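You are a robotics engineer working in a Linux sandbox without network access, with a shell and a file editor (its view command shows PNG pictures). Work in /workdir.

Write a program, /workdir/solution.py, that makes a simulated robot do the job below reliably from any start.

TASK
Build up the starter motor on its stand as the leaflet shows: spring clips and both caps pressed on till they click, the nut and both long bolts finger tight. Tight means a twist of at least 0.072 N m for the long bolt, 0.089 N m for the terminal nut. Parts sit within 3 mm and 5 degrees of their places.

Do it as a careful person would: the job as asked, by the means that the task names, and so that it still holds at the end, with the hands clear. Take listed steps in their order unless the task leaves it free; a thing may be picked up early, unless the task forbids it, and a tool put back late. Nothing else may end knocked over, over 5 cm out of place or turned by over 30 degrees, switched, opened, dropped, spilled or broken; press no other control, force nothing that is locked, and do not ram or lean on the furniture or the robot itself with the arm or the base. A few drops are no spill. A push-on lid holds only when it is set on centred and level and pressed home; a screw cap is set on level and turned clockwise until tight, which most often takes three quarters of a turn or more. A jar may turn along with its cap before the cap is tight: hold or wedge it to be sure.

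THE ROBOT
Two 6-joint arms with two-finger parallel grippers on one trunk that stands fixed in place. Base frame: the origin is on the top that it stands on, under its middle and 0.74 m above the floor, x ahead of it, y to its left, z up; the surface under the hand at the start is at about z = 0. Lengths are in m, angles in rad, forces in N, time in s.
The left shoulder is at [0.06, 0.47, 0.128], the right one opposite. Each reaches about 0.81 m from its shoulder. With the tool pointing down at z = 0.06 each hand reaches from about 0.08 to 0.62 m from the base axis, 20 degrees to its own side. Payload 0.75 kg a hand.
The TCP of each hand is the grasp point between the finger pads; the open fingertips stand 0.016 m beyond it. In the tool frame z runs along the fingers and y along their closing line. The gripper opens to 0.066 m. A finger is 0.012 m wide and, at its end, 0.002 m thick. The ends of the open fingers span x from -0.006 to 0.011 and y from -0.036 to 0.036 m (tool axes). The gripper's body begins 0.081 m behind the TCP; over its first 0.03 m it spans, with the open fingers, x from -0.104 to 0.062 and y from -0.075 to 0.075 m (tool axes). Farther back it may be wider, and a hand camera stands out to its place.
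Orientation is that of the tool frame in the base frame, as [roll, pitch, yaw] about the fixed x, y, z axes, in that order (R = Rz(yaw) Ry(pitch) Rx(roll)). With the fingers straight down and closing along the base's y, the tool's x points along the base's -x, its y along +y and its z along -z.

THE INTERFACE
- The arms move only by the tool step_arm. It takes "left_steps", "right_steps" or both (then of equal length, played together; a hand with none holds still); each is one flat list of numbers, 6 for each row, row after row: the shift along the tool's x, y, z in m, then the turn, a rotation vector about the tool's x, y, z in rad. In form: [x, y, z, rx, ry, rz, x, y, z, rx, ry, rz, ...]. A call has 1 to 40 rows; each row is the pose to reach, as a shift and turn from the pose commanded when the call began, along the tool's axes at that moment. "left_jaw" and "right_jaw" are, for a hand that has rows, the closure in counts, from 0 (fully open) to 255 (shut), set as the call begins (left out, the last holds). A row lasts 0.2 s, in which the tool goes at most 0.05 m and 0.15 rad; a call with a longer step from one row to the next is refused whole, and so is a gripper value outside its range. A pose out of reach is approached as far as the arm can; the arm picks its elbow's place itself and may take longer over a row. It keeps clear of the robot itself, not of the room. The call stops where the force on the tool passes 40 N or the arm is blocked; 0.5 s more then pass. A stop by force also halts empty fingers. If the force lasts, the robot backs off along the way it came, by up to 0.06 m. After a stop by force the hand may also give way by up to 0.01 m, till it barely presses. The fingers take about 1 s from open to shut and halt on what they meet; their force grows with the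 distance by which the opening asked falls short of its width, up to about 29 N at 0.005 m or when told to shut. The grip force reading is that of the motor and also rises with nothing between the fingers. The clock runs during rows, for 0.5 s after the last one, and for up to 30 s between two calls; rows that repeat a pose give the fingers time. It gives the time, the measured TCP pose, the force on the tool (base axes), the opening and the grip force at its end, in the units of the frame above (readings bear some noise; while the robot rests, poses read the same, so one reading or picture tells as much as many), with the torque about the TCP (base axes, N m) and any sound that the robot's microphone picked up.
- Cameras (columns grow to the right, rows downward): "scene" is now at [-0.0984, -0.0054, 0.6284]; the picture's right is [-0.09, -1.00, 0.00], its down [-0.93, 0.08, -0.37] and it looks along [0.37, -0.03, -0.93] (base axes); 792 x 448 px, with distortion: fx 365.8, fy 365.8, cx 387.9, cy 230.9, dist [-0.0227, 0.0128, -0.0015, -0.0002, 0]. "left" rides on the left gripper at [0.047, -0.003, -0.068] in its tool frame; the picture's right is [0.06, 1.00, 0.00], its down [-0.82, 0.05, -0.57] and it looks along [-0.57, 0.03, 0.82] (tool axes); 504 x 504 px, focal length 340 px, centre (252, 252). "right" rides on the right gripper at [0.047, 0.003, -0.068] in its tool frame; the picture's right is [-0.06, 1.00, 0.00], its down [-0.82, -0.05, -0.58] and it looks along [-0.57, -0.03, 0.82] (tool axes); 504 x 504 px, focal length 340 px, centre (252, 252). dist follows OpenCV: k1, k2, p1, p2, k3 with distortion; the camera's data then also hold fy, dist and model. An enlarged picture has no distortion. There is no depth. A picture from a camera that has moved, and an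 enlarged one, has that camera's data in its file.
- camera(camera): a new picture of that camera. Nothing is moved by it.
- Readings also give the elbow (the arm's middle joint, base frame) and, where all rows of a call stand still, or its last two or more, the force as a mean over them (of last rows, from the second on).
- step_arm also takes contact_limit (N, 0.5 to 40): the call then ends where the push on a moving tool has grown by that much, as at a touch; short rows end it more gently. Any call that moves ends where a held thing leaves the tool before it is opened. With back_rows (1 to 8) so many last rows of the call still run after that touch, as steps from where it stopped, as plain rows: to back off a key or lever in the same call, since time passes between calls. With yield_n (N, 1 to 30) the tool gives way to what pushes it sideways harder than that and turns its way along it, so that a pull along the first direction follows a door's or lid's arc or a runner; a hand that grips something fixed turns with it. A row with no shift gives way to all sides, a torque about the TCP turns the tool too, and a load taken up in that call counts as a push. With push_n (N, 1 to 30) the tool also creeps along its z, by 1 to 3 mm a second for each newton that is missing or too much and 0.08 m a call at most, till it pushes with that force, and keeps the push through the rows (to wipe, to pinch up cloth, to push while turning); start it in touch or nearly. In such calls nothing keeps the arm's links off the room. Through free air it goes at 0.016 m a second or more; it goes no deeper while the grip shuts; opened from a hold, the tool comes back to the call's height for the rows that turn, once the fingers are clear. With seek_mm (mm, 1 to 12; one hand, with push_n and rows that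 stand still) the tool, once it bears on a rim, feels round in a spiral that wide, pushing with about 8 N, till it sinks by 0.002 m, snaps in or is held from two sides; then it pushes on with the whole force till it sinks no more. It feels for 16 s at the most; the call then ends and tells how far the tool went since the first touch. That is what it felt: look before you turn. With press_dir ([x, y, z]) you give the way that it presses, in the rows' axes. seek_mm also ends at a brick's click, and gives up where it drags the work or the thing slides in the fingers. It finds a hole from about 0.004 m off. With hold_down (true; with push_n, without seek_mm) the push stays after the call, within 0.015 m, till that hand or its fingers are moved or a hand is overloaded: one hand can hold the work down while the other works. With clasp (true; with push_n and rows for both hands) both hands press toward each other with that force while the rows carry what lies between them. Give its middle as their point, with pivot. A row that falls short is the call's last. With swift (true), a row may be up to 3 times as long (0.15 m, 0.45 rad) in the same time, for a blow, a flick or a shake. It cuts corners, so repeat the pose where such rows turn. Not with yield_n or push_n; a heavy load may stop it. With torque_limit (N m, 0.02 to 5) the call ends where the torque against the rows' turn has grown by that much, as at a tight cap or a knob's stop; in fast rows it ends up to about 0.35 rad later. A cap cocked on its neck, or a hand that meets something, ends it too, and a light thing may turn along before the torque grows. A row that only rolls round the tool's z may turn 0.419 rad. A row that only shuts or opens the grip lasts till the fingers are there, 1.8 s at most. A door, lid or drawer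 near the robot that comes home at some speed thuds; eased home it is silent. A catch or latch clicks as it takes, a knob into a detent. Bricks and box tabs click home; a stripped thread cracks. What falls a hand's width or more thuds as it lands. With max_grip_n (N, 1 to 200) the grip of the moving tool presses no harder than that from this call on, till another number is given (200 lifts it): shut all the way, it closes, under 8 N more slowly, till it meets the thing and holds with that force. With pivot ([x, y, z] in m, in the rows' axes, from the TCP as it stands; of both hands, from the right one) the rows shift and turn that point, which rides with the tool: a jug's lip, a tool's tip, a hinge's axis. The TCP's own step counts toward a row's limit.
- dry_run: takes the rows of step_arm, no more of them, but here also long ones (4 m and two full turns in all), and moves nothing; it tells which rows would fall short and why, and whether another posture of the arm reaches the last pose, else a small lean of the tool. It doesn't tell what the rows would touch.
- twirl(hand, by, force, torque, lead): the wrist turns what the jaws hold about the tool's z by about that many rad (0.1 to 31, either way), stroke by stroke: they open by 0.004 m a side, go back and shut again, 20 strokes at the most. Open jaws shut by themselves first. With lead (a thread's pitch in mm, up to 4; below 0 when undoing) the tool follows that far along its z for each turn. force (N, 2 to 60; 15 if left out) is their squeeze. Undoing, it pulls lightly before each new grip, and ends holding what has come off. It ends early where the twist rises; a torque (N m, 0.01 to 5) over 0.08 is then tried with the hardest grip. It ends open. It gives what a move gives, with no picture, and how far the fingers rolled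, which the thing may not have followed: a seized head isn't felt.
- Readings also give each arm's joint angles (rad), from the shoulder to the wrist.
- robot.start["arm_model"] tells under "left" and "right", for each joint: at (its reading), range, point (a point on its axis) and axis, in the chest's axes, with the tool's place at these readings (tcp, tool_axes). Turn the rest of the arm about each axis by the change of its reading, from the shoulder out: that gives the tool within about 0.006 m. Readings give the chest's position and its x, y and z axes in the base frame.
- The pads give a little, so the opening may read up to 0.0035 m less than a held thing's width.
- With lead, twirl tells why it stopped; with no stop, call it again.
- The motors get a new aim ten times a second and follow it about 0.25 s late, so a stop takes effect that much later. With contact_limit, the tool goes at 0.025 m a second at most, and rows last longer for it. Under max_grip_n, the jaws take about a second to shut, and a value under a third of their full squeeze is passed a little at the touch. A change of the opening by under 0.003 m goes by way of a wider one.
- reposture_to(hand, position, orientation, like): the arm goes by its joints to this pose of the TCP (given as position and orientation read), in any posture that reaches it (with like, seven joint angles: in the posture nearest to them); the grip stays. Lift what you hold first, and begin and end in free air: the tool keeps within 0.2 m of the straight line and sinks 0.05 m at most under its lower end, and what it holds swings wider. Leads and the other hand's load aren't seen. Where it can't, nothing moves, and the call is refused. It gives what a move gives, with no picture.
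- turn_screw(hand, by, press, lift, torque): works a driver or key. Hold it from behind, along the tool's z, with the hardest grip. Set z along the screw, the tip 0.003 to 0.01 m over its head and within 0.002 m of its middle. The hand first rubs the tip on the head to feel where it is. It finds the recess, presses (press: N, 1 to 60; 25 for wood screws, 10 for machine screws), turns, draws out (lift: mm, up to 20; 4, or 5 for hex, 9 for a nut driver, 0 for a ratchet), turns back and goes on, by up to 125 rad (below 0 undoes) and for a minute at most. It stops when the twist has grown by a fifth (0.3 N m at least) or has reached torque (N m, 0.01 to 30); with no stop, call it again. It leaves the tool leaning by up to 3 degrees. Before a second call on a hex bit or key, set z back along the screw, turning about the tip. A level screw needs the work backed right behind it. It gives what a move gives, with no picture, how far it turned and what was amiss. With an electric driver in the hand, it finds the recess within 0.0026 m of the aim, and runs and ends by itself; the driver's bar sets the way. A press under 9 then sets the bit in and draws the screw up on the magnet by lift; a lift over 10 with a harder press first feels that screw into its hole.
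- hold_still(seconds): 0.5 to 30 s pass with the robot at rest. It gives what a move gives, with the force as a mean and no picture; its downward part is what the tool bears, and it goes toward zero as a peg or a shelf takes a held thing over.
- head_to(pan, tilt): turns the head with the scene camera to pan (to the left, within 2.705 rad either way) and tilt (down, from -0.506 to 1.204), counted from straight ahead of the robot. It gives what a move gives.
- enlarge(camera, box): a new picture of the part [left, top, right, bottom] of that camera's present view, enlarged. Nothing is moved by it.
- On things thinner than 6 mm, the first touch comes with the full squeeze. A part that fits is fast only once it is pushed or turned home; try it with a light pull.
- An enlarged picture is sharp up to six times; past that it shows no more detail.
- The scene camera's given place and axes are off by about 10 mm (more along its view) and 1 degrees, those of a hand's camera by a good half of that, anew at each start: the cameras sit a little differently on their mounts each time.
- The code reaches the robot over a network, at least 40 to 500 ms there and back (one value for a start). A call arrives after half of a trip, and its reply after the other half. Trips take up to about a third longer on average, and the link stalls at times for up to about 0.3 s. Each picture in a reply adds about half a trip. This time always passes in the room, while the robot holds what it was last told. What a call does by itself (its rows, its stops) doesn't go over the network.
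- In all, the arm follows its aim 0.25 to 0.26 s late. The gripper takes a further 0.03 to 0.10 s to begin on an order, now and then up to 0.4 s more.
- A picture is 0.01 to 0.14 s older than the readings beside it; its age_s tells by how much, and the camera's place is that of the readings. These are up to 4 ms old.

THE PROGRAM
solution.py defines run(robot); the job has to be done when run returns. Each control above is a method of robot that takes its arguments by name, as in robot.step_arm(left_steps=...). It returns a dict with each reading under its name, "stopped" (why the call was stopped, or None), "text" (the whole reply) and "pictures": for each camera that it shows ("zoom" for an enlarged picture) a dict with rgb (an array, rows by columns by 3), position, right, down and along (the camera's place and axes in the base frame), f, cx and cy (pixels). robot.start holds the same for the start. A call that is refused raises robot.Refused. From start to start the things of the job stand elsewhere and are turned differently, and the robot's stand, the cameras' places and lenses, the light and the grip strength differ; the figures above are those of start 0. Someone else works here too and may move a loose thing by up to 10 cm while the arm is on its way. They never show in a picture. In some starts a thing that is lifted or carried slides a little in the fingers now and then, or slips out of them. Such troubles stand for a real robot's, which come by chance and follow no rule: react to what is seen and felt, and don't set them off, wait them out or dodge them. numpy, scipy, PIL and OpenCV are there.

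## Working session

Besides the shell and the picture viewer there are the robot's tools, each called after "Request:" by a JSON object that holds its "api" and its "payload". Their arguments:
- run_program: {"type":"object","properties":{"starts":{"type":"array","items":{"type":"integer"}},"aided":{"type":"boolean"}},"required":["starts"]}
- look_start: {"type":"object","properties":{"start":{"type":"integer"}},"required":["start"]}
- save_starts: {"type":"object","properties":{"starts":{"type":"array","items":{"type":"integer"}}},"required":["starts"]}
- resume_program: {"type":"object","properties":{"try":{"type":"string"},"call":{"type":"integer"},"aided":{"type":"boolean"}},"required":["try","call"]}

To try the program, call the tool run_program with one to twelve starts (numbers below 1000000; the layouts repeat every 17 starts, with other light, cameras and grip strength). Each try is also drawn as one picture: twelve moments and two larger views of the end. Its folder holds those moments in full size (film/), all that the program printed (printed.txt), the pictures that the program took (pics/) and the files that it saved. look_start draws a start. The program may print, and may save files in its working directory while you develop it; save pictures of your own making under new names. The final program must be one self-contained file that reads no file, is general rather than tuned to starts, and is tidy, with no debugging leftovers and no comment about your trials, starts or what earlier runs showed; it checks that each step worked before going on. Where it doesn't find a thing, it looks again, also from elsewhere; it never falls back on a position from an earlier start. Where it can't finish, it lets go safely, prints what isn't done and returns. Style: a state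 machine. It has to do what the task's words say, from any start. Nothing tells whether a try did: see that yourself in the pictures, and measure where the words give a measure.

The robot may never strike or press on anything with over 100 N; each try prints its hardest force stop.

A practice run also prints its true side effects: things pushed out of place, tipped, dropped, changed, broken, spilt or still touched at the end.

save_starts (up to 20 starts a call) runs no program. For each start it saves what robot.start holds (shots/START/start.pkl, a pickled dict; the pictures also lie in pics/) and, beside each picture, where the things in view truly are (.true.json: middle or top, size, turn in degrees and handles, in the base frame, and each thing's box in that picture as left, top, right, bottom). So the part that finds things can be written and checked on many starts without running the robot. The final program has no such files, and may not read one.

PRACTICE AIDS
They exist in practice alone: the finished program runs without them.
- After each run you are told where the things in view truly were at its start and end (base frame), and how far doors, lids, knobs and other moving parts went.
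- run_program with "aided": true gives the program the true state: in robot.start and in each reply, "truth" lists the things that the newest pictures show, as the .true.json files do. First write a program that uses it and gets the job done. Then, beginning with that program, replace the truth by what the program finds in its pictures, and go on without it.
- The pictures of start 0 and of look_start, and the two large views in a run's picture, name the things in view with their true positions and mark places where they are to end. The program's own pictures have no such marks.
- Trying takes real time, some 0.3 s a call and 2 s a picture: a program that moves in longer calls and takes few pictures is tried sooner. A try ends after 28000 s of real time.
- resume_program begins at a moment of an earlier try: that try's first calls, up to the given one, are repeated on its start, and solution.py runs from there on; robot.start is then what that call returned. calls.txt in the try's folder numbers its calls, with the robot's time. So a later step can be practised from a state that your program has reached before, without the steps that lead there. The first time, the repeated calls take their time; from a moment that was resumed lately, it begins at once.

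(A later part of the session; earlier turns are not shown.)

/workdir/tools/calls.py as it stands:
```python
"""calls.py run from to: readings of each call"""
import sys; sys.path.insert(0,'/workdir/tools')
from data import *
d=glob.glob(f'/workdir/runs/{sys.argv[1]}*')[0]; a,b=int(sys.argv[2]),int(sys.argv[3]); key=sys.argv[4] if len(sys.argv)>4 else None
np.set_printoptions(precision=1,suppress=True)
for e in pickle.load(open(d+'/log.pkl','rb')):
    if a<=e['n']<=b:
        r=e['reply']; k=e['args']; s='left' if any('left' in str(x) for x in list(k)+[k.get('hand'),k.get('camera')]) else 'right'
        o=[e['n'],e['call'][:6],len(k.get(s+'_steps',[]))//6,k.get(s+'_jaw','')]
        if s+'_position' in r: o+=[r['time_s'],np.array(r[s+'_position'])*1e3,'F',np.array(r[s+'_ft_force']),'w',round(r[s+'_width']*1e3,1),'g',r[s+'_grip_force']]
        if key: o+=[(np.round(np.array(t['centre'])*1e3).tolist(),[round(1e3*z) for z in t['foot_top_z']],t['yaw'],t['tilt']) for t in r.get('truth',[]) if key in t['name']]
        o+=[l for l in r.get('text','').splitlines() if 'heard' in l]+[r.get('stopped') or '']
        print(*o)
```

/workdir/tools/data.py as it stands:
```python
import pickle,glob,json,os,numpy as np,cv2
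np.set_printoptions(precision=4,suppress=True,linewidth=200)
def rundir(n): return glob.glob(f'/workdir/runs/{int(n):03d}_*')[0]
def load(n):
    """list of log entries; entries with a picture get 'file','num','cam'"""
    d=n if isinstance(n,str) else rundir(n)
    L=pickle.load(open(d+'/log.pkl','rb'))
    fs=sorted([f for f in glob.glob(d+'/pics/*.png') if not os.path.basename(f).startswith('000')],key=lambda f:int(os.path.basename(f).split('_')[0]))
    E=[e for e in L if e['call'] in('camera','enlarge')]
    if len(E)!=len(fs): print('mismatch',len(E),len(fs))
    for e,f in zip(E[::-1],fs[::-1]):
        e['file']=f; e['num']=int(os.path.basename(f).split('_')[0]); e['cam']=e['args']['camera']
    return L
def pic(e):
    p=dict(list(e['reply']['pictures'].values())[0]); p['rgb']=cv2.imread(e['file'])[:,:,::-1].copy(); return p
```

```bash
cd /workdir && cat src/35_parts* | head -200
```

```text
FINGERTIPS, OPEN = 15.5, 66.0
TIP_CORNERS = np.array([(9, 0, FINGERTIPS), (-1, 0, FINGERTIPS), (-6, 0, 13)])
BODY_CORNERS = np.array([(62, 0, -70), (-113, 0, -97)])


@dataclass
class Grip:
    """A way to take a part."""
    T: np.ndarray               # the tool's pose on the part
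    span: tuple                 # the least and most that the fingers may stay apart on it
    opening: float
    merit: float
    final: bool                 # whether the part can be fitted in this grip, or has to be set down and taken anew
    endwise: bool = False       # whether the fingers have to come along their own length, and not from straight above


@dataclass(frozen=True, eq=False)
class Kind:
    """What is known of a kind of part."""
    name: str
    shape: Shape
    radius: float
    height: float
    tint: tuple                 # see View.tint
    width: float                # between the fingers
    tips: float                 # height of the fingertips on it
    period: float = 0           # degrees after which it looks the same again; 0 if it is round
    ways: tuple = ()            # the hand's turns on it in degrees, where not any will do
    length: float = 0.0         # of a square part, which can be gripped across as well
    aside: float = 0.0          # how far from its axis it is gripped
    across: float = 2.0         # where it lies across the fingers
    lean: float = 0.0           # tall parts are held aslant, or the arm could not lift them over the motor
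    weight: float = 0.0         # N
    extras: tuple = ()          # blocks that stand out of its round body, see Room.put
    rests: tuple = ()           # how it may lie when it has fallen over: its tilt and its spin in degrees
    belly: tuple = ()           # the height on it at which it is pinched then, and its least and most width there

    @property
    def blocks(self):
        return ((0, 0, 0, 0, self.radius, self.height),) + self.extras

    @cached_property
    def outside(self):
        return self.shape.outside()

    def ground(self, T):
        """The spot on the table under its middle."""
        return flat(*apply(T, (0, 0, self.height / 2))[:2])

    def lie(self, tilt, spin):
        """Its pose when it lies so with its middle over the origin."""
        T = pose(turn=(0, np.radians(tilt), 0)) @ flat(0, 0, 0, np.radians(spin))
        return flat(0, 0, -apply(T, self.outside)[:, 2].min()) @ inv(self.ground(T)) @ T

    def turns(self, step):
        """Standing poses, step degrees apart, that cover all its looks."""
        return turns(range(0, self.period or 1, step))

    @property
    def spins(self):
        """The turns to try where its round body would fit at any."""
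        return turns(range(-20, 21, 5) if self is cover else (0,))

    def lies(self, step):
        """For each way that it may stand or lie, poses over the origin that cover all its looks."""
        yield self.turns(step)
        for tilt, spin in self.rests:
            for first, last in ((0, 180), (180, 360)) if tilt < 180 else ((0, self.period or 1),):
                yield [turn @ self.lie(tilt, spin) for turn in turns(np.arange(first, last, min(step, 400 / self.height)))]

    def reversed(self, T):
        return T @ pose((0, 0, self.height - 0.3), (0, np.pi, 0))

    def like(self, T, other):
        """Of the poses in which it looks as at T, the one nearest to the other."""
        if self is housing and T[:3, 2] @ other[:3, 2] < 0:
            T = self.reversed(T)
        spin = yaw_of(inv(T) @ other)
        return T @ flat(0, 0, 0, spin - wrap(spin, np.radians(self.period)) if self.period else spin)

    def grips(self, T, awkward):
        """The handy or the awkward ways to take it as it stands or lies at T."""
        if tilt_of(T) > 0.6:
            return list(self.pinches(T)) if self.belly and not awkward else []
        ways = [(turn, (self.width,) * 2) for turn in self.ways or range(0, 360, 30)]
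        if self.length:
            ways += [(turn, (self.length,) * 2) for turn in (90, 270)]
            ways += [(turn, sorted((self.width, self.length))) for turn in range(0, 360, 15) if turn % 90 and awkward]
        leans = (0,) if self.lean else (0, -0.2, 0.2, -0.4, 0.4, -0.6, 0.6, -0.8)[:8 if awkward else 5]
        shifts = (0, 5, -5) if awkward and self.radius < 15 and not self.lean else (0,)
        grips = []
        for lean, shift, (turn, span) in product(leans, shifts, ways):
            U = upright(0, self.aside, 0, 0, self.lean + lean) @ pose((-self.across - shift, 0, -FINGERTIPS))
            U = flat(0, 0, self.tips - apply(U, TIP_CORNERS)[:, 2].min(), np.radians(turn)) @ U
            width = np.abs(U[:2, 1]) @ (self.length, self.width) if self.length else self.width
            merit = -10 * abs(lean) - 3 * (span[0] != span[1]) - abs(shift)
            final = abs(lean) < 0.5 and not shift and not (self.length and (lean or turn % 180))
            grips += [Grip(U, span, min(round(width + spare), OPEN), merit + min(spare, 20) / 5, final)
                      for spare in (20, 10, 60)[2 * bool(shift):2 + awkward]]
        return grips

    def pinches(self, T):
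        """The ways to take it when it has fallen over; the better it can be stood up from one, the more its merit."""
        height, *span = self.belly
        along = T[:, 2] if tilt_of(T) < 2.8 else T[:, 0]
        for turn in np.radians((0, 180) if tilt_of(T) < 2.8 else range(0, 360, 90 if self.length else 60)):
            for lean in np.arange(-0.85, 0.7, 0.1):
                U = upright(*apply(T, (0, 0, height)), np.arctan2(along[1], along[0]) + turn, lean) @ pose((-1, self.aside, -9.5))
                lift = max(0, 2.0 - apply(U, TIP_CORNERS)[:, 2].min())
                U = inv(T) @ flat(0, 0, lift) @ U
                cost = 40 * abs(rotvec(U @ inv(upright(0, 0, 0, 0, self.lean)))[1]) if self.lean else self.landing(inv(U))[0]
                for spare in (20, 10):
                    merit = spare / 5 - cost / 8 - lift / 4 - abs(lean)
                    yield Grip(U, span, min(span[1] + spare, OPEN), merit, bool(self.lean), bool(self.aside))

    def landing(self, hold):
        """How far from upright it comes to rest at best, set down out of this hold; and the tool's pose for that."""
        ranked, rests = [], np.array([tilt for tilt, _ in self.rests] + [0] * (not self.lean))
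        for lean in np.arange(-0.9, 0.8, 0.02):
            T = upright(0, 0, 0, 0, lean)
            low, tilt = apply(T @ hold, self.outside)[:, 2].min(), np.degrees(tilt_of(T @ hold))
            drop = max(0, low + 0.5 - apply(T, TIP_CORNERS)[:, 2].min())
            T = flat(0, 0, drop - low) @ inv(self.ground(T @ hold)) @ T
            tight = max(0, 12 - apply(T, BODY_CORNERS)[:, 2].min())
            ranked.append(((rests + 0.3 * (rests - tilt) ** 2).min() + 3 * drop + 0.5 * tight ** 2, T))
        return min(ranked, key=lambda one: one[0])


HEXAGON, FACETS = tuple(range(0, 360, 60)), tuple(np.arange(0, 360, 22.5))
pinion = Kind("drive pinion", PINION, 20, 43, (0.25, -0.15, -0.55), 20, 32,
              rests=((66, 0), (90, 0), (126, 0), (180, 0)), belly=(23, 40, 40))
plate = Kind("centre plate", PLATE, 31.5, 10, (0.21, 0.13, -0.25), 21, 10.2, extras=((0, 0, 0, 0, 10.5, 19),))
housing = Kind("field housing", HOUSING, 35, 64, (0.1, 0.07, -0.8), 9.8, 28, aside=30.5, weight=4,
               rests=((90, 0),), belly=(56, 3, 9))
armature = Kind("armature", ARMATURE, 5, 178, (0.2, 0.05, -0.3), 24.7, 139, lean=-0.28, weight=4,
                extras=((0, 0, 0, 0, 24.5, 128), (0, 0, 0, 0, 12.5, 156)), rests=((90, 0), (78, 0)), belly=(143, 24.7, 24.7))
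holder = Kind("brush holder", HOLDER, 35, 16, (0.37, -0.11, -0.64), 57, 9, 360, (45, 135, 225, 315),
              extras=((0, 0, 43, 0, 8, 8), (0, -45, 0, 17, 9, 8)))
nut = Kind("terminal nut", NUT, 8, 16, (0.29, -0.22, -0.38), 13, 5, 60, HEXAGON, across=1.0,
           rests=((94, 30), (180, 0)), belly=(9, 13, 15))
brush = Kind("brush", BRUSH, 7, 16, (0.36, -0.02, -0.55), 8, 9.2, 180, (0, 180), 11.7, across=0.0,
             rests=((90, 0), (90, 90), (180, 0)), belly=(10, 8, 11.7))
clip = Kind("spring clip", CLIP, 10, 24, (-0.02, 0.27, -0.4), 16.3, 10, 180, (0, 180), 11.9, across=1.0,
            rests=((90, 0), (90, 90), (180, 0)), belly=(13, 11.9, 16.3))
collar = Kind("thrust collar", COLLAR, 9.5, 7, (0.31, -0.23, -0.1), 19, 0)
cover = Kind("end cover", COVER, 35.5, 32, (0.21, 0.13, -0.2), 22, 33.2, 180, FACETS,
             extras=((0, 0, 43, 0, 7.5, 32), (0, 0, 0, 0, 11, 46)))
bolt = Kind("long bolt", BOLT, 6.5, 117, (0.2, -0.15, -0.2), 10, 110.5, 60, HEXAGON, lean=-0.28,
            rests=((88, 0),), belly=(113, 10, 12.5))
red_cap = Kind("red cap", RED_CAP, 7.5, 17, (0.98, 0.04, -0.57), 15, 6.5, rests=((90, 0), (180, 0)), belly=(9.5, 15, 15))
grey_cap = Kind("grey cap", GREY_CAP, 13.5, 11, (0.18, 0.14, 0.0), 26.8, 2, rests=((90, 0), (180, 0)), belly=(6, 26.8, 26.8))
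RACK_HOLES = ((armature, (3, 39.7, 4), 0.25), (bolt, (2, -16.2, 4), 0.45), (bolt, (2, -56.2, 4), 0.45))    # with the least score


@dataclass(frozen=True, eq=False)
class Step:
    """One part of the leaflet and how it goes on."""
    kind: Kind
    on: Kind                    # the part that gives it its place; None for the stand
    seat: tuple                 # x, y, z and yaw on that part
    entry: float                # how far above its seat it may first touch
    aims: tuple = ()            # the ways that the hand may face there in degrees, where not any will do
    proud: float = 0.0          # how far above its seat it rests before it is pressed or screwed home
    drop: float = 2.2           # from how far above that it finds its way alone
    click: bool = False
    torque: float = 0.0         # N m that count as tight
    pitch: float = 0.0


def in_boxes(kind, radius, entry, **more):
    """One step for each brush box; the hand looks inward, or the shaft would hide the box."""
    return [Step(kind, holder, (radius * np.cos(a), radius * np.sin(a), 8, a), entry, (np.degrees(a) + 180,), **more)
            for a in BOX_TURNS]


STEPS = [
    Step(pinion, None, (0, 0, 34, 0), 48),
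    Step(plate, None, (0, 0, 77.6, 0), 5),
    Step(housing, None, (0, 0, 81.6, 0), 16, (-60, 0, 60)),
    Step(armature, None, (0, 0, 12.2, 0), 133),
    Step(holder, None, (0, 0, 140.8, 0), 51),
    Step(nut, None, (*BIG_STUD, 147.4, 0), 15, proud=5, torque=0.089, pitch=0.9),
    *in_boxes(brush, 20.1, 8.5, drop=4.5),
    *in_boxes(clip, 21.3, 17, proud=3.5, click=True),
    Step(collar, armature, (0, 0, 156.7, 0), 22, (0, -90, 180, 90), drop=4),
    Step(cover, holder, (0, 0, 8.3, 0), 42),
    *(Step(bolt, cover, (*at, -75.2, 0), 108, proud=5.2, torque=0.072, pitch=0.8) for at in EARS),
    Step(red_cap, None, (*SMALL_STUD, 141.3, 0), 10, proud=3.5, click=True),
    Step(grey_cap, cover, (0, 0, 36.2, 0), 10, proud=3, click=True),
]
```

```bash
cd /workdir && grep -n "nut" runs/032_start86/note.txt | head -20; cat tools/n.sh; wc -l runs/032_start86/note.txt
```

```text
215:171 [250s] CHOOSE terminal nut
322:236   trouble the terminal nut does not go in
424:295   trouble the terminal nut does not go in
#!/bin/bash
# n.sh run [from] [to]: the gist of a run's notes
awk -v a=${2:-0} -v b=${3:-99999} '!($1 ~ /^[0-9]+$/) || ($1>=a && $1<=b)' /workdir/runs/$1*/note.txt | grep -v "sight motor\|sight HOLDER\|sight ARMA\|sight COVER\| guard \| grip [0-9-]\|GRASP\|BRING\|RELEASE\|VERIFY\|BOOK\|INSERT\|ALIGN\|APPROACH\|BACK_OFF\|  said" | sed 's/ ±.*//; s/  */ /g; s/\[ /[/g; s/ *$//' | cut -c1-150 | awk '{n=$1; if(n==p){$1=""; printf " |%s",$0} else printf "\n%s",$0; p=n} END{print ""}'
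1337 runs/032_start86/note.txt
```

```bash
cd /workdir && tools/n.sh 032_start86 171 240 | cut -c1-330
```

```text
171 verify felt [0.1 0.9 -0.6 0.5 0.1 0.1] seen [0. 0.9 -0.9 0. -0.2 0. ] | [250s] CHOOSE terminal nut
172 [253s] EXAMINE | [253s] PLAN
173 grips 13.5 right 0.0 33 True
175 sight NUT 0.58 230 [1.3 0.3 -0.6 -0.1 -0. -9.8] | part [1. 0.6 -0. -0. -0. 0.4] [-162.7 -216.8 -0. ] 50
178 lowered [-0.7 -0.2 -0.4]
179 grasped 12.1
180 [264s] SIZE_UP
181 held NUT 0.5 119 [1.1 -0. -1.2 0.1 -1.5 -0. ] | hold 2.4 [0.5 0.1 -0.2 0. -0.8 -0. ]
183 held NUT 0.6 121 [1.4 -0.3 -1.4 -0.3 -3. 0.3] | hold 5.0 [0.2 -0.1 -0.2 -0. -0.5 0.1] | align [-0.7 -0.1 -2. ] [-0.2 0.2 -0.1]
186 entry [-0.2 0.3 0. ]
187 stage 10.5 [-0.3 -0.1 -0.1]
188 stage 5.0 [-0.4 -0.4 -2.8]
189 pushed 5.0 [-0.5 -0.5 -2.8] | missed [0.5 0.5] 7.8 [-0.2 -0.4]
191 held NUT 0.62 120 [1.6 -0.2 -2.3 -0.1 -3. 0.1] | hold 4.4 [0.2 -0. -0.2 -0. -0.5 0. ] | align [0.1 0.3 0.2] [-0.7 0.3 0. ]
194 entry [-0.2 -0.1 0.5]
195 stage 10.5 [0.2 -0.2 0.1]
196 stage 5.0 [-0.2 -0.3 -3.4]
197 pushed 5.0 [-0.2 -0.3 -3.4] | missed [0. -0.1] 8.4 [-0.6 -1. ]
199 held NUT 0.59 120 [1.1 -0. -1.9 0.2 -1.8 -0.1] | hold 3.5 [0.1 0. -0.2 0. -0.3 -0. ] | align [0.2 1.1 3.1] [0.1 0. 0.1]
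202 entry [-0.5 -0.4 -1.1]
203 stage 10.5 [-0.5 -0.4 0.1]
204 stage 5.0 [-0.4 -0.8 -4.3]
205 pushed 5.0 [-0.5 -0.8 -4.2] | missed [-0.1 -0.2] 9.2 [-0.6 -1.2]
207 held NUT 0.56 121 [1.2 0.1 -2.5 0.1 -0.2 0.2] | hold 6.6 [0.1 0.1 -0.2 -0. -0. -0. ] | align [0.9 1.3 1.2] [-0.4 0.2 0. ]
208 entry [0.2 0.1 0.8]
209 stage 10.5 [-0.2 -0. -0.2]
210 stage 5.0 [-0.3 -0.2 -5.7]
211 pushed 5.0 [-0.4 -0.4 -4.5] | missed [-0.2 -0.8] 9.5 [0.6 1.4]
213 held NUT 0.62 119 [1.6 -0.1 -1.9 0.3 -1.5 0.1] | hold 11.6 [0.2 0. 0. 0. -0.1 0. ] | align [0. 0. 0.4] [0.1 0.1 0.1]
214 entry [-0.2 -0.4 1.1]
215 stage 10.5 [-0.4 -0.7 -5.1]
216 pushed 10.5 [-0.5 -1.1 -4.6] | missed [1.1 2.5] 15.1 [0.2 1.2]
218 held NUT 0.62 120 [1.6 -0.3 -2.4 -0.3 -0.3 0.2] | hold 8.9 [0.1 -0. 0.2 -0. 0.1 0. ] | align [0.9 0.4 -0.5] [0. 0. 0.]
221 entry [-1. -0.7 -0.3]
222 stage 10.6 [-1.6 -1.3 -4.2]
223 pushed 10.6 [-1.5 -1.3 -4.1] | missed [1.7 2.5] 14.7 [0.2 1.2]
225 held NUT 0.64 120 [0.9 -0.3 -2.7 -0.3 3.2 -0. ] | hold 6.5 [-0. -0. -0. -0. 0.5 0. ] | align [0.4 1.2 -0.9] [0.2 -0.1 -0. ]
228 entry [-0.1 0.8 -0.7]
229 stage 10.5 [-0. 0.2 -1.2]
230 stage 5.0 [-0.2 1.2 -3.7]
231 pushed 5.0 [-0.2 1.1 -3.6] | missed [0.4 0.1] 8.6 [0.4 1.4]
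233 held NUT 0.61 119 [1.6 -0.1 -2. 0.2 -4. 0.4] | hold 6.4 [0.2 -0. -0.1 0. -0.6 0. ] | align [0.7 0.2 2.1] [-0.1 0. 0. ]
234 entry [0.2 -0.2 0.3]
235 stage 10.5 [-0.2 -1.3 -4. ]
236 pushed 10.5 [-0.2 -1. -4.1] | trouble the terminal nut does not go in | [329s] RECOVER
237 [330s] SIZE_UP
239 held NUT 0.51 120 [0.5 -0.2 -1.7 -0.2 -0.1 -0.4] | hold 1.6 [-0.1 -0.1 -0.6 -0.1 -0. -0.2]
```

```bash
cd /workdir && tools/n.sh 032_start86 240 345 | cut -c1-260 | grep -v "held NUT"; python tools/calls.py 032_start86 186 190
```

```text
244 entry [0.8 0.6 0.3]
245 stage 10.5 [-0.3 -0.4 -0.9]
246 stage 5.0 [-0.4 -0.3 -2.5]
247 pushed 5.0 [-0.4 -0.4 -2.5] | missed [0.4 0.4] 7.5 [-0.4 -0.6]
250 entry [0.3 0.3 -0.8]
251 stage 10.5 [-0.4 -0. 0.2]
252 stage 5.0 [-0.4 -0.2 -5.3]
253 pushed 5.0 [-0.4 -0.2 -5.3] | missed [0. -0.4] 10.3 [-0.8 -1.2]
256 entry [-0.2 -0.3 0.4]
257 stage 10.5 [-0.5 -0.4 -1.1]
258 stage 5.0 [-0.5 -0.5 -5.7]
259 pushed 5.0 [-0.4 -0.2 -5.2] | missed [-0.4 -1. ] 10.2 [0.8 1.4]
263 entry [0.4 0.5 -1.4]
264 stage 10.5 [0.4 0.8 -0.7]
265 stage 5.0 [0.4 1.2 -4.4]
266 pushed 5.0 [0.4 1.2 -4.3] | missed [0.4 0.2] 9.3 [0.8 1.6]
270 entry [-0.2 -0.1 -1.9]
271 stage 10.5 [-0.6 -1.4 -3.6]
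272 pushed 10.5 [-0.8 -0.8 -2.4]
273 stage 5.0 [-0.1 0.8 -2.5]
274 pushed 5.0 [-0.1 1. -2.5] | missed [0.9 0.6] 7.5 [0.6 1.8]
278 entry [0.3 0. -2. ]
279 stage 10.5 [-0.3 0.3 -0.4]
280 stage 5.0 [-0.6 0.9 -2.5]
281 pushed 5.0 [-0.7 0.8 -2.4] | missed [1.3 1. ] 7.4 [-1. 0.2]
286 entry [-1.4 -0.4 1.3]
287 stage 10.5 [-1.2 -1. -2.9]
288 pushed 10.5 [-1.5 -0.3 1.8]
289 stage 5.0 [-1.6 -0.4 -3.6]
290 pushed 5.0 [-1.6 -0.5 -3.2] | missed [0.6 0.7] 8.2 [-1. 0.2]
293 entry [0.1 -0.3 0.3]
294 stage 10.5 [-0.1 -1.2 -3.4]
295 pushed 10.5 [-0.3 -0.6 -3.5] | trouble the terminal nut does not go in | [404s] RECOVER
296 [405s] SET_DOWN
297 landing [79.8 -218.6 25.7] 6.9 0.6
301 lowered [1.1 -0.5 -0.3]
305 [421s] EXAMINE
307 lies 1/-160:0.70x228 95/112:0.33x179 94/-162:0.39x226 178/-133:0.43x214 1/-160:0.68x229 | sight NUT 0.69 228 [-0.4 0.1 -1. -0.1 -0. 0.1] | part [0. 0. 0. 0. 0. 0.] [-107.3 -224.7 -0. ] 30 | [425s] PLAN
308 grips 13.5 right 0.0 33 True
310 sight NUT 0.61 224 [0.8 -2. -1.3 -0.1 -0. 9.2] | part [1.7 -0.9 -0. 0. -0. -1. ] [-105.4 -224.6 -0.1] 29
313 lowered [-0.3 0.2 -0.3]
314 grasped 12.2
315 [438s] SIZE_UP
321 entry [0.2 0.4 0.7]
322 stage 10.5 [-0.3 0.3 -2.1]
323 stage 5.0 [-0.7 -0.1 -2.5]
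324 pushed 5.0 [-0.7 -0.2 -2.5] | missed [0.7 0.2] 7.5 [-0.6 -0.6]
327 entry [0.3 0.2 0.9]
328 stage 10.5 [-0.3 0. -3.1]
329 pushed 10.5 [-0.7 -1.2 -0.2]
330 stage 5.0 [-1.3 -0.8 -2.3]
331 pushed 5.0 [-1.4 -0.9 -2.3] | missed [0.8 0.3] 7.3 [-0.6 -0.8]
334 entry [0.4 0.4 -0. ]
335 stage 10.5 [-0.6 0.2 -1.5]
336 stage 5.0 [-1.1 -0.6 -3.1]
337 pushed 5.0 [-1.1 -0.6 -3.1] | missed [0.5 -0.2] 8.1 [-0.8 -0.8]
342 entry [1. -0.5 0.5]
343 stage 10.5 [1. -0.2 -4.9]
344 pushed 10.5 [0.7 -0.5 -4.9] | missed [-1.5 -0.3] 15.4 [-0.6 -1.4]
186 step_a 2  271.7 [185.2 -60.  186.3] F [2.3 8.1 2.5] w 12.1 g 21.7 
187 step_a 3  272.9 [185.2 -59.7 179.9] F [ 4.5 11.2  5.6] w 12.1 g 22.3 
188 step_a 3  274.0 [185.3 -59.5 177.1] F [ 4.6 12.7 11.6] w 12.1 g 21.8 
189 step_a 4  275.4 [185.3 -59.6 177. ] F [ 1.4 10.4  8.2] w 12.1 g 22.2 
190 step_a 5  277.0 [184.8 -60.4 188.1] F [-2.7 -9.9 -8.8] w 12.1 g 22.2 
```

```bash
cd /workdir && grep -n "NUT\b" -A8 src/30_models.py | head -40; grep -n "STUD" src/30_models.py; python tools/show.py 032_start86 181 183 191 199 --cols 2
```

```text
112:BRUSH, CLIP, NUT, BOLT = brush_shape(), clip_shape(), nut_shape(), bolt_shape()
7:EARS, BIG_STUD, SMALL_STUD = ((43.2, 0), (-43.2, 0)), (0, -62.2), (0, -83.3)
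24:    s.turned([(3, 161.7)], [(3.75, 146, 160.7)], [(7, 141, 144)], at=BIG_STUD)
25:    return s.turned([(3, 150.6)], [(3.85, 141, 149.6)], at=SMALL_STUD)
46:    s.turned([(9.05, 7.1), (4.95, 7.1)], fill=[(9, 4, 7, 5)], at=BIG_STUD)
```

View /tmp/a.png

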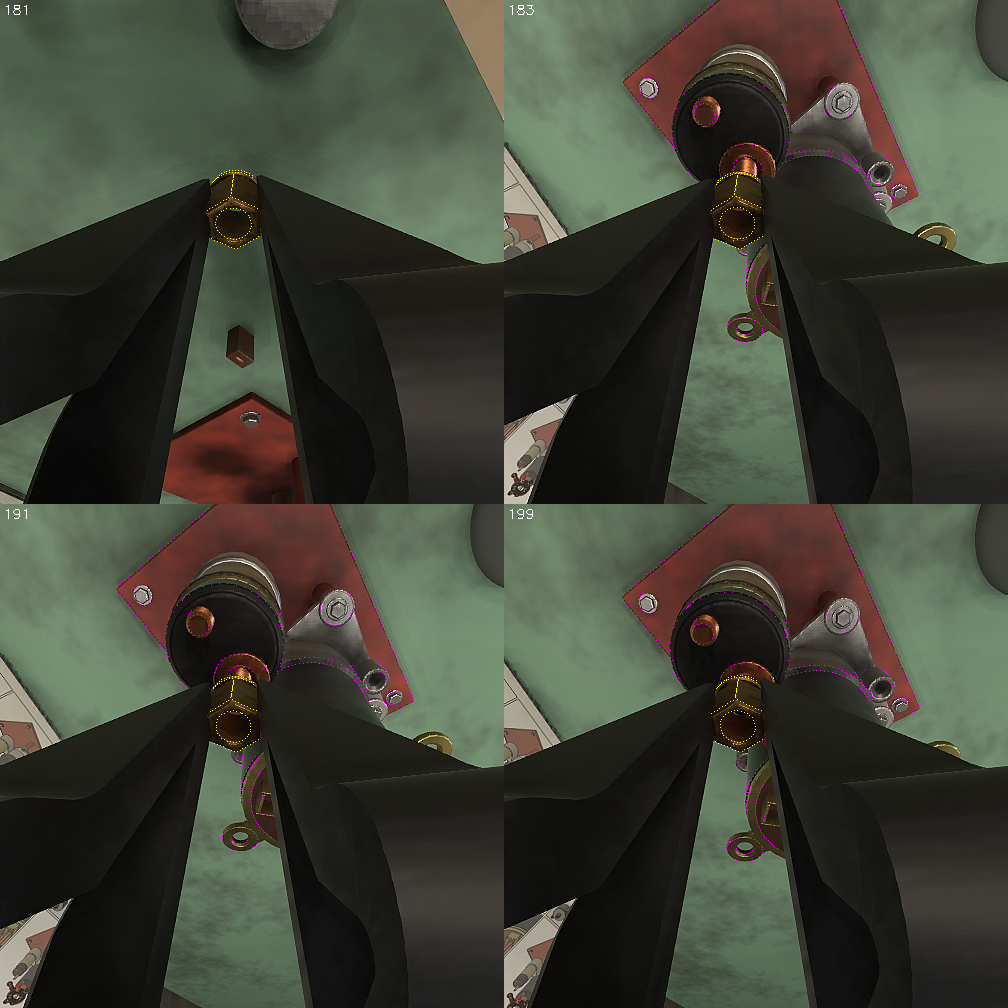

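```bash
cd /workdir && tools/n.sh 032_start86 345 380 | cut -c1-260 | grep -v "held NUT"; sed -n 75,100p src/30_models.py; for r in runs/032_* runs/031_*; do echo -n "$r: "; awk '/CHOOSE terminal nut/{f=1} /CHOOSE brush/{f=0} f' $r/note.txt | grep -E "stage 5.0|pushed 5.0|verify" | head -3 | sed 's/  */ /g; s/\[ /[/g' | cut -d' ' -f2- | tr '\n' '|'; echo; done
```

```text
349 entry [0. 0.4 1.8]
350 stage 10.9 [-0.2 -0. -0.6]
351 stage 5.0 [-0.4 -0.5 -4.4]
352 pushed 5.0 [-0.5 -0.5 -4.4] | missed [-0.1 -0.9] 9.4 [0.4 1.6]
357 entry [0.6 -0.4 -2.7]
358 stage 10.5 [0.2 -0.6 -4. ]
359 pushed 10.5 [-0.2 -0.6 -3.9] | missed [0.6 2.2] 14.4 [-0.4 1. ]
362 entry [0.6 0. 0.1]
363 stage 10.5 [0.6 1.4 -3.2]
364 pushed 10.5 [-1.3 0.7 3.1]
365 stage 5.0 [-1.3 0.7 -2.3]
366 pushed 5.0 [-1.3 0.6 -2.2]
370 sight NUT 0.61 219 [1. 0.6 0.2 0.1 -1. -0.8] | verify felt [0.9 0.4 7.3 -0.1 -0.2 0.2] seen [0.7 0.3 6.4 0. -0.5 -0.5] | [500s] TIGHTEN
371 range -2.9 2.9
376 lowered [0.2 -0.3 -0.9] | [511s] STROKE | hover [0.2 -0.3 -0.9]
377 grasped 12.1
379 rolled 4.2 [-0.1 0. -0.8] -1.0
    roll = [[(2.2 * np.cos(a), y, 21.7 + 2.2 * np.sin(a)) for a in np.arange(10) * np.pi / 5] for y in (-4.1, 4.1)]
    s.hull(roll[0] + roll[1])
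    for end in roll:
        s.outline(end + end[:1])
    for side in (1, -1):
        s.box(-5.95, 5.95, 6.85 * side, 8.15 * side, 0, 17, "bs")
    s.spacing = 0.12                                # the ends of its legs are small, yet tell most about its lean
    for x, side in product((-5.95, 5.95), (1, -1)):
        s.line((x, 7 * side, 0), (x, 8 * side, 0))
    return s


def nut_shape():
    s = Shape(0.8).turned([(4.4, -0.05), (7.9, 0.1), (7.9, 1.4), (4.4, 15.8)], fill=[(7.8, 0, 1.4)])
    s.hexagon(13, 1.5, 15.75, edges="ts")
    return s


def bolt_shape():
    s = Shape(0.8).turned([(6.3, 108.7), (2.3, 0.5)], fill=[(6.2, 108, 109.3)])
    s.hexagon(9.85, 109.5, 116.5, edges="ts")
    s.spacing = 2.0
    return s.turned(walls=[(2.35, 0.5, 108)])


PINION = Shape(1.5).turned([(20, 17.2), (20, 28.8), (18, 30.9), (10, 30.9), (10, 42.5), (7.7, 43), (5.7, 41)],
runs/032_start101: stage 5.0 [-0.4 -0.4 -1.7]|pushed 5.0 [-0.4 -0.6 -1.7]|verify felt [0.4 0.6 6.8 0.7 0. -60.1] seen [0.5 0.2 6.8 0. 0.1 -59.7] |
runs/032_start104: stage 5.0 [-0.8 -0.6 -3.4]|pushed 5.0 [-0.9 -0.5 -3.4]|stage 5.0 [-1. -0.5 -3.5]|
runs/032_start107: stage 5.0 [-0.2 -0.4 -1. ]|verify felt [0.2 0.4 6. -0. 0. 179.9] seen [0.2 0.5 1.8 -2.5 -0.9 -179.9] |
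runs/032_start83: stage 5.0 [-0.8 -0.3 -1.6]|pushed 5.0 [-1. -0.3 -1.5]|verify felt [0.9 0.4 6.5 1.3 -0.3 -0.1] seen [0.5 0.2 6.7 -0.3 -0. -0.2] |
runs/032_start86: stage 5.0 [-0.4 -0.4 -2.8]|pushed 5.0 [-0.5 -0.5 -2.8]|stage 5.0 [-0.2 -0.3 -3.4]|
runs/032_start88: stage 5.0 [0.3 -0.6 -2. ]|pushed 5.0 [0.3 -0.6 -2. ]|verify felt [-0.3 0.6 7. -0. -1.5 150.1] seen [0.1 0.4 6.5 -1.2 -0.4 148.8] |
runs/032_start92: stage 5.0 [0.2 -0.9 -1.9]|pushed 5.0 [0.1 -0.9 -1.9]|verify felt [-0.1 0.9 7. 1. -0.3 -0.2] seen [0.5 0.4 6.2 -0. -0.3 -0.8] |
runs/032_start94: stage 5.0 [-0.5 -0.8 -1.2]|pushed 5.0 [-0.6 -0.8 -1.2]|verify felt [0.6 0.7 6.2 0.6 -0.2 -29.8] seen [0. 0.5 4.5 -0.5 -0.1 -29.2] |
runs/032_start95: stage 5.0 [-0.6 0.1 -1.5]|pushed 5.0 [-0.5 0. -1.5]|verify felt [0.5 0.1 6.5 1. -0.4 0.1] seen [0.3 0.2 6.4 0.3 0.3 0.2] |
runs/032_start96: stage 5.0 [-0.2 -0.2 -1.6]|pushed 5.0 [-0.2 -0.2 -1.6]|verify felt [0.2 0.2 6.6 0.7 -0.4 0.1] seen [0.5 0.6 6.2 0.1 0.2 -0.3] |
runs/032_start97: stage 5.0 [-0.6 -0.9 -7. ]|stage 5.0 [0.5 -0.1 -6.7]|stage 5.0 [-0.4 0.4 -6.5]|
runs/032_start98: stage 5.0 [-0.3 -0.6 -2.6]|pushed 5.0 [-0.4 -0.4 -2.5]|stage 5.0 [-0.9 -1.3 -2.8]|
runs/031_start82: stage 5.0 [-0.4 -0.7 -1.7]|pushed 5.0 [-0.4 -0.6 -1.6]|verify felt [0.3 0.6 6.7 0.4 0.1 -120. ] seen [0.3 0.8 5.5 -0.8 0.9 -119.2] |
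runs/031_start83: stage 5.0 [-0.6 -0.7 -2.2]|pushed 5.0 [-0.5 -0.6 -2.3]|stage 5.0 [-0.5 -0.5 -2.2]|
runs/031_start85: stage 5.0 [-1. -0.7 -1.1]|verify felt [1. 0.7 6.1 0.6 -0. -59.9] seen [0.6 0.5 5.6 -0.1 -0. -60.3] |
runs/031_start87: stage 5.0 [-0.5 0. -7.2]|stage 5.0 [-0.9 -1.2 -6.8]|stage 5.0 [-0.5 0. -7.2]|
runs/031_start89: stage 5.0 [-0.5 -0.5 -1.4]|pushed 5.0 [-0.5 -0.5 -1.3]|verify felt [0.5 0.5 6.4 0.5 -0.3 -0.1] seen [0.4 0.3 6.4 0. -0.3 -0.9] |
runs/031_start90: stage 5.0 [-0.4 -0.2 -2.2]|pushed 5.0 [-0.4 -0.3 -2.2]|stage 5.0 [-0.6 -0.6 -2.1]|
runs/031_start91: stage 5.0 [-1. -1.2 -1.6]|pushed 5.0 [-1. -1.3 -1.6]|verify felt [1.1 1.1 6.7 1. -0.5 -0.1] seen [0.5 0.4 5.6 -0.3 0.1 0. ] |
runs/031_start93: stage 5.0 [0.1 -0.7 -0.9]|verify felt [-0.1 0.7 5.9 0.3 0. 30. ] seen [0.4 0.7 6. -0. -0.7 29.4] |
```

```bash
cd /workdir && for r in runs/032_* runs/031_*; do echo -n "$r: "; awk '/CHOOSE terminal nut/{f=1} /CHOOSE brush/{f=0} f' $r/note.txt | grep -E "rolled" | sed 's/  */ /g; s/\[ /[/g' | awk '{printf "%s(%s) ", $3, $6}'; echo -n " BOLT "; awk '/CHOOSE long bolt/{f=1} /CHOOSE red/{f=0} f' $r/note.txt | grep -E "stage 5.2|rolled|CHOOSE" | sed 's/  */ /g; s/\[ /[/g' | awk '/stage/{printf "[%s ", $6} /rolled/{l=$3} /CHOOSE/{printf "%s ", l} END{print l}'; done
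```

```text
runs/032_start101: 4.2(-0.7]) 3.4(-1.3]) 2.7(-1.) 1.9(0.9]) 1.2(-0.4]) 0.4(-0.7]) -0.3(-0.4]) -0.6(-0.5])  BOLT  [-1.7] 0.3 [-0.1] 0.4
runs/032_start104: 4.2(1.4]) 3.4(-0.2]) 2.7(0.5]) 1.9(1.3]) 1.2(1.2]) 0.4(-0.6]) -0.3(-0.1]) -0.5(0.6])  BOLT  [1.2] -0.0 [1.8] 0.4
runs/032_start107: 4.2(-0.1]) 3.4(0.1]) 2.7(-0.2]) 1.9(-0.4]) 1.2(-0.5]) 0.4(-0.5]) -0.3(-0.3]) -0.5(-0.2])  BOLT  [0.7] 0.2 [1.3] 0.3
runs/032_start83: 4.2(0.1]) 3.4(-0.3]) 2.7(-0.8]) 1.9(-0.9]) 1.2(-1.) 0.4(0.4]) -0.3(0.6]) -0.5(0.5])  BOLT  [0.9] -0.4 -0.4 [1.2] -0.3
runs/032_start86: 4.2(-0.8]) 3.4(-0.4]) 2.7(-0.2]) 1.9(-0.2]) 1.2(0.1]) 0.4(0.3]) -0.3(0.6]) -0.5(0.4])  BOLT  [1.2] 0.3 [0.9] 0.4
runs/032_start88: 4.2(1.3]) 3.5(1.3]) 2.8(0.8]) 2.0(0.6]) 1.3(-0.5]) 0.5(-0.3]) -0.2(-0.3]) -0.5(-1.2])  BOLT  [1.1] 0.3 [0.2] 0.3
runs/032_start92: 4.2(-0.9]) 3.4(-0.8]) 2.7(-0.3]) 1.9(-0.3]) 1.2(-0.5]) 0.4(-0.5]) -0.3(-0.2]) -0.6(-0.1])  BOLT  [1.2] -0.4 [0.9] 0.4
runs/032_start94: 4.2(-0.4]) 3.5(-0.8]) 2.7(-0.3]) 2.0(-0.5]) 1.3(-0.3]) 0.5(-0.6]) -0.2(-0.4]) -0.5(0.1])  BOLT  [2. 0.2 [-1.8] -0.1
runs/032_start95: 4.2(0.2]) 3.4(0.) 2.7(0.9]) 1.9(1.3]) 1.2(1.5]) 0.4(1.5]) -0.3(2.1]) -0.6(1.2])  BOLT  [1.7] 0.3 [2. 0.3
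runs/032_start96: 4.2(0.3]) 3.4(0.4]) 2.7(0.) 1.9(-0.2]) 1.2(-0.3]) 0.4(-0.6]) -0.3(-0.2]) -0.5(-0.3])  BOLT  [-0. 0.2 [1.2] 0.3
runs/032_start97: 4.2(0.7]) 3.4(0.6]) 2.7(0.9]) 1.9(1.) 1.2(1.3]) 0.4(1.5]) -0.3(1.5]) -0.5(1.7])  BOLT  [-0.7] 0.3 [1.8] 0.0
runs/032_start98: 4.2(0.1]) 3.4(-0.2]) 2.7(-0.4]) 1.9(-1.) 1.2(-0.4]) 0.4(-0.8]) -0.3(-0.5]) -0.5(-0.6])  BOLT  [0.9] 0.2 [0.9] 0.3
runs/031_start82: 4.2(1.5]) 3.4(1.4]) 2.7(1.4]) 1.9(1.3]) 1.2(1.1]) 0.4(1.2]) -0.3(1.8]) -0.5(1.7])  BOLT  [-1.6] 0.2 [1.1] 0.4
runs/031_start83: 4.2(-0.1]) 3.4(-0.3]) 2.7(-0.6]) 1.9(1.4]) 1.2(1.6]) 0.4(1.) -0.3(1.5]) -0.6(1.1])  BOLT 
runs/031_start85: 4.2(-0.2]) 3.4(-0.1]) 2.7(-0.2]) 1.9(-0.4]) 1.2(-0.5]) 0.4(-0.7]) -0.3(-0.6]) -0.6(-0.5])  BOLT  [-0.5] 0.2 [1.4] 0.3
runs/031_start87: 4.2(0.7]) 3.4(0.2]) 2.7(-0.2]) 1.9(-0.8]) 1.2(0.5]) 0.4(0.3]) -0.3(0.4]) -0.6(0.3])  BOLT  [1.2] -0.2 [0.2] 0.3
runs/031_start89: 4.2(-0.1]) 3.4(0.3]) 2.7(0.5]) 1.9(0.9]) 1.2(1.6]) 0.4(2.3]) -0.3(0.7]) -0.5(1.1])  BOLT  [0.7] 0.3 [-2.2] 0.4
runs/031_start90: 4.2(0.2]) 3.4(0.3]) 2.7(0.8]) 1.9(0.5]) 1.2(0.4]) 0.4(0.1]) -0.3(0.4]) -0.5(0.5])  BOLT  [-0.9] 0.2 [-2.1] 0.4
runs/031_start91: 4.2(-0.7]) 3.4(-0.9]) 2.7(0.) 1.9(0.1]) 1.2(0.1]) 0.4(-0.) -0.3(0.2]) -0.5(0.8])  BOLT  [1.3] 0.2 [-1.3] 0.3
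runs/031_start93: 4.2(-0.1]) 3.5(-0.) 2.7(0.2]) 2.0(1.1]) 1.2(1.1]) 0.5(0.9]) -0.3(0.7]) -0.5(0.7])  BOLT  [1.1] -0.1 [-0.9] 0.0
```

```bash
cd /workdir && awk '/CHOOSE terminal nut/{f=1} /CHOOSE brush/{f=0} f' runs/032_start97/note.txt | grep -E "stage|pushed|missed|verify|entry" | sed 's/  */ /g; s/\[ /[/g' | tr '\n' '|'; echo;  awk '/CHOOSE terminal nut/{f=1} /CHOOSE brush/{f=0} f' runs/032_start104/note.txt | grep -E "stage|pushed|missed|verify|entry" | sed 's/  */ /g; s/\[ /[/g' | tr '\n' '|'; echo; awk '/CHOOSE red cap/{f=1} /CHOOSE grey/{f=0} f' runs/032_start104/note.txt | grep -E "stage|pushed|missed|verify|entry|press|unclick|trouble|hold" | sed 's/  */ /g; s/\[ /[/g' | tr '\n' '|'
```

```text
211 entry [0.7 0.4 0.3]|212 stage 10.5 [0.2 -0.2 -2.4]|213 stage 5.0 [-0.6 -0.9 -7. ]|213 missed [0.6 0.9] 12.0 [-0.2 -0.2]|218 entry [-0.4 -1.1 -0.5]|219 stage 10.5 [0.3 -0.3 -1.7]|220 stage 5.0 [0.5 -0.1 -6.7]|220 missed [-0.7 -0.1] 11.7 [0.2 -0.2]|223 entry [0.1 0.5 2.1]|224 stage 10.5 [-0.7 0.8 -2.2]|225 stage 5.0 [-0.4 0.4 -6.5]|225 missed [0.6 -0.6] 11.5 [-0.6 -1.2]|230 entry [-0.3 -0.1 0.1]|231 stage 10.5 [-0.6 0.7 -1. ]|232 stage 5.0 [-0.6 0.3 -6.4]|233 pushed 5.0 [-0.1 0.5 -5.4]|233 missed [-0.5 -1.7] 10.4 [0. 0.2]|238 entry [-0.1 -1.2 0.1]|239 stage 10.5 [-0.7 0.7 -0. ]|240 stage 5.0 [-0.7 0.4 -5.3]|241 pushed 5.0 [-1. -0.9 0.4]|245 verify felt [0.9 1.1 4.6 0.2 -1. 120. ] seen [0.8 0. 4.9 -0.9 0.4 118.5] |
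177 entry [0.1 -0. 0.3]|178 stage 10.5 [-0.5 -0.2 0. ]|179 stage 5.0 [-0.8 -0.6 -3.4]|180 pushed 5.0 [-0.9 -0.5 -3.4]|180 missed [0.9 0.5] 8.4 [-0.2 -0.2]|185 entry [0.7 1. 1.4]|186 stage 10.5 [0. 0.2 -4. ]|187 pushed 10.5 [-1. -0.5 2. ]|188 stage 5.0 [-1. -0.5 -3.5]|189 pushed 5.0 [-1.1 -0.5 -3.5]|189 missed [0.9 0.3] 8.5 [-0.4 -0.4]|192 entry [0.3 0.2 2.3]|193 stage 10.5 [0.1 -0. -4.4]|194 pushed 10.5 [-1.2 -0.5 0.1]|195 stage 5.0 [-1.2 -0.6 -3.4]|196 pushed 5.0 [-1.3 -0.5 -3.5]|196 missed [0.9 0.1] 8.5 [-0.4 -0.4]|199 entry [-0.3 0.3 -0.6]|200 stage 10.5 [-0.8 0.1 -0.4]|201 stage 5.0 [-0.9 -0.7 -3.2]|202 pushed 5.0 [-1. -0.5 -3.3]|202 missed [0.6 0.1] 8.3 [-0.4 -0.6]|205 entry [-0.1 0.1 0. ]|206 stage 10.5 [0.1 0.3 -3.8]|207 pushed 10.5 [-0.8 -0.4 2.1]|208 stage 5.0 [-0.8 -0.4 -3.2]|209 pushed 5.0 [-0.8 -0.5 -3.3]|209 missed [0.4 -0.1] 8.3 [-0.6 -0.8]|212 entry [-0.3 0.1 -0.6]|213 stage 10.5 [-0.4 -0.1 0.1]|214 stage 5.0 [-1. -0.3 -3.2]|215 pushed 5.0 [-1. -0.2 -3.4]|215 missed [0.4 -0.6] 8.4 [-0.8 -0.8]|222 entry [-0.4 0.5 1.6]|223 stage 10.5 [-0.3 0.2 -4. ]|224 pushed 10.5 [-0.2 0.1 -4.1]|224 missed [-0.6 -0.9] 14.6 [-0.6 0.2]|228 entry [0.1 -0.3 -0.9]|229 stage 10.5 [0.5 -1.4 -3.1]|230 pushed 10.5 [0.2 -1.4 -3. ]|238 entry [0.1 0.5 1.1]|239 stage 10.5 [-0. 0.3 -2.9]|240 pushed 10.5 [-0.2 0.1 -2.9]|240 missed [0.2 -0.1] 13.4 [-0.6 -1. ]|243 entry [-0.1 0. 2.3]|244 stage 10.5 [-0.9 -0.1 -3.1]|245 pushed 10.5 [-1.1 -0.4 -2.9]|245 missed [0.5 -0.6] 13.4 [0.6 1.2]|249 entry [-0.1 0. -1.7]|250 stage 10.5 [-0.8 -0.1 -1.8]|251 stage 5.0 [-0.9 -0.3 -2.9]|252 pushed 5.0 [-0.7 0. -1.5]|256 verify felt [1.3 1.3 6.5 -0.5 -0.6 179.9] seen [0.4 0.4 6.6 0.7 0.1 179.4] |
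801 hold 5.7 [0.3 0.6 0.5 1.3 -0.1 -0. ]|803 hold 4.3 [-0. -0.1 -0.1 0.2 0.1 0. ]|805 hold 2.9 [0. -0.1 -0.1 0.2 -0. -0. ]|807 entry [-0.5 0. -1. ]|808 stage 5.5 [-0.4 0.1 -1.9]|809 stage 3.5 [-0.1 0.4 -3.2]|810 pushed 3.5 [-0.1 0.4 -3. ]|810 missed [0.1 -0.4] 6.5 [0.4 0.8]|812 hold 0.8 [0. -0. -0.1 0.2 0. -0. ]|813 entry [-0.4 -0.4 -1.3]|814 stage 5.5 [0.4 1. -1.4]|815 stage 3.5 [0.4 1. -3.3]|816 pushed 3.5 [0.3 0.9 -3.2]|816 missed [0.1 -0.1] 6.7 [0.4 1. ]|818 hold 2.8 [-0. -0.1 -0.1 0.2 0. 0. ]|819 entry [-0.3 0.5 -0.5]|820 stage 5.5 [0.3 1.2 -1.6]|821 stage 3.5 [0.3 1.1 -3.7]|822 pushed 3.5 [0.2 1.1 -3.3]|822 missed [0.2 -0.1] 6.8 [0.6 1.2]|824 hold 1.0 [-0. -0. -0.1 0.1 0. 0. ]|827 entry [-0.5 -0.1 1.3]|828 stage 5.5 [0.1 0.6 -3.4]|829 pushed 5.5 [0.5 0.9 -2.4]|830 stage 3.5 [0.9 1.2 -3.4]|831 pushed 3.5 [0.9 1.2 -3.5]|831 missed [-0.3 0. ] 7.0 [0.6 1.2]|833 hold 1.3 [-0. 0. -0. 0.1 0. 0. ]|834 entry [-0.3 0.5 -0.1]|835 stage 5.5 [0.5 1.6 -1.6]|836 stage 3.5 [0.7 1.6 -3.2]|837 pushed 3.5 [0.6 1.7 -3.4]|837 missed [0. -0.5] 6.9 [0.6 1.2]|839 hold 1.1 [-0. -0. -0.1 0.1 -0.1 -0. ]|840 entry [0.3 -0.1 1.6]|841 stage 5.5 [0.8 1.5 -1.5]|842 stage 3.5 [0.8 1.5 -3.5]|843 pushed 3.5 [0.8 1.4 -3.2]|843 missed [-0.2 -0.2] 6.7 [0.6 1.2]|845 hold 2.3 [-0. 0. -0. 0.1 -0.1 0. ]|846 entry [0.5 0.1 -0.8]|847 stage 5.5 [0.8 1.3 -1.7]|848 stage 3.5 [0.7 1.2 -3.6]|849 pushed 3.5 [0.7 1.2 -3.6]|849 missed [-0.1 -0. ] 7.1 [0.6 1.2]|851 hold 0.3 [-0. -0. -0.1 0. -0. -0. ]|852 entry [-0.1 -0.1 0.9]|853 stage 5.5 [-0.1 0.1 -4. ]|854 pushed 5.5 [0.4 0.7 -2.8]|854 trouble the red cap does not go in|857 trouble the right arm stopped short: out of reach|878 hold 1.5 [0.5 0.4 0.3 0.3 -0.2 0. ]|880 hold 0.3 [-0. -0. -0. -0.1 0.1 -0. ]|883 entry [-0.3 0.4 0.4]|884 stage 5.5 [-0.3 -0.4 -1.5]|885 stage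 3.5 [-0.6 -0.5 -0.5]|886 pressed 5 [186.2 -76.2 163.8] 14.2 0|887 pressed 8 [186.3 -76.1 163. ] 14.2 1|891 verify felt [0.9 0.9 -0.1 1. -1.1 1.1] seen [-0.2 0.1 1.7 0.3 -0.2 1.1] |
```

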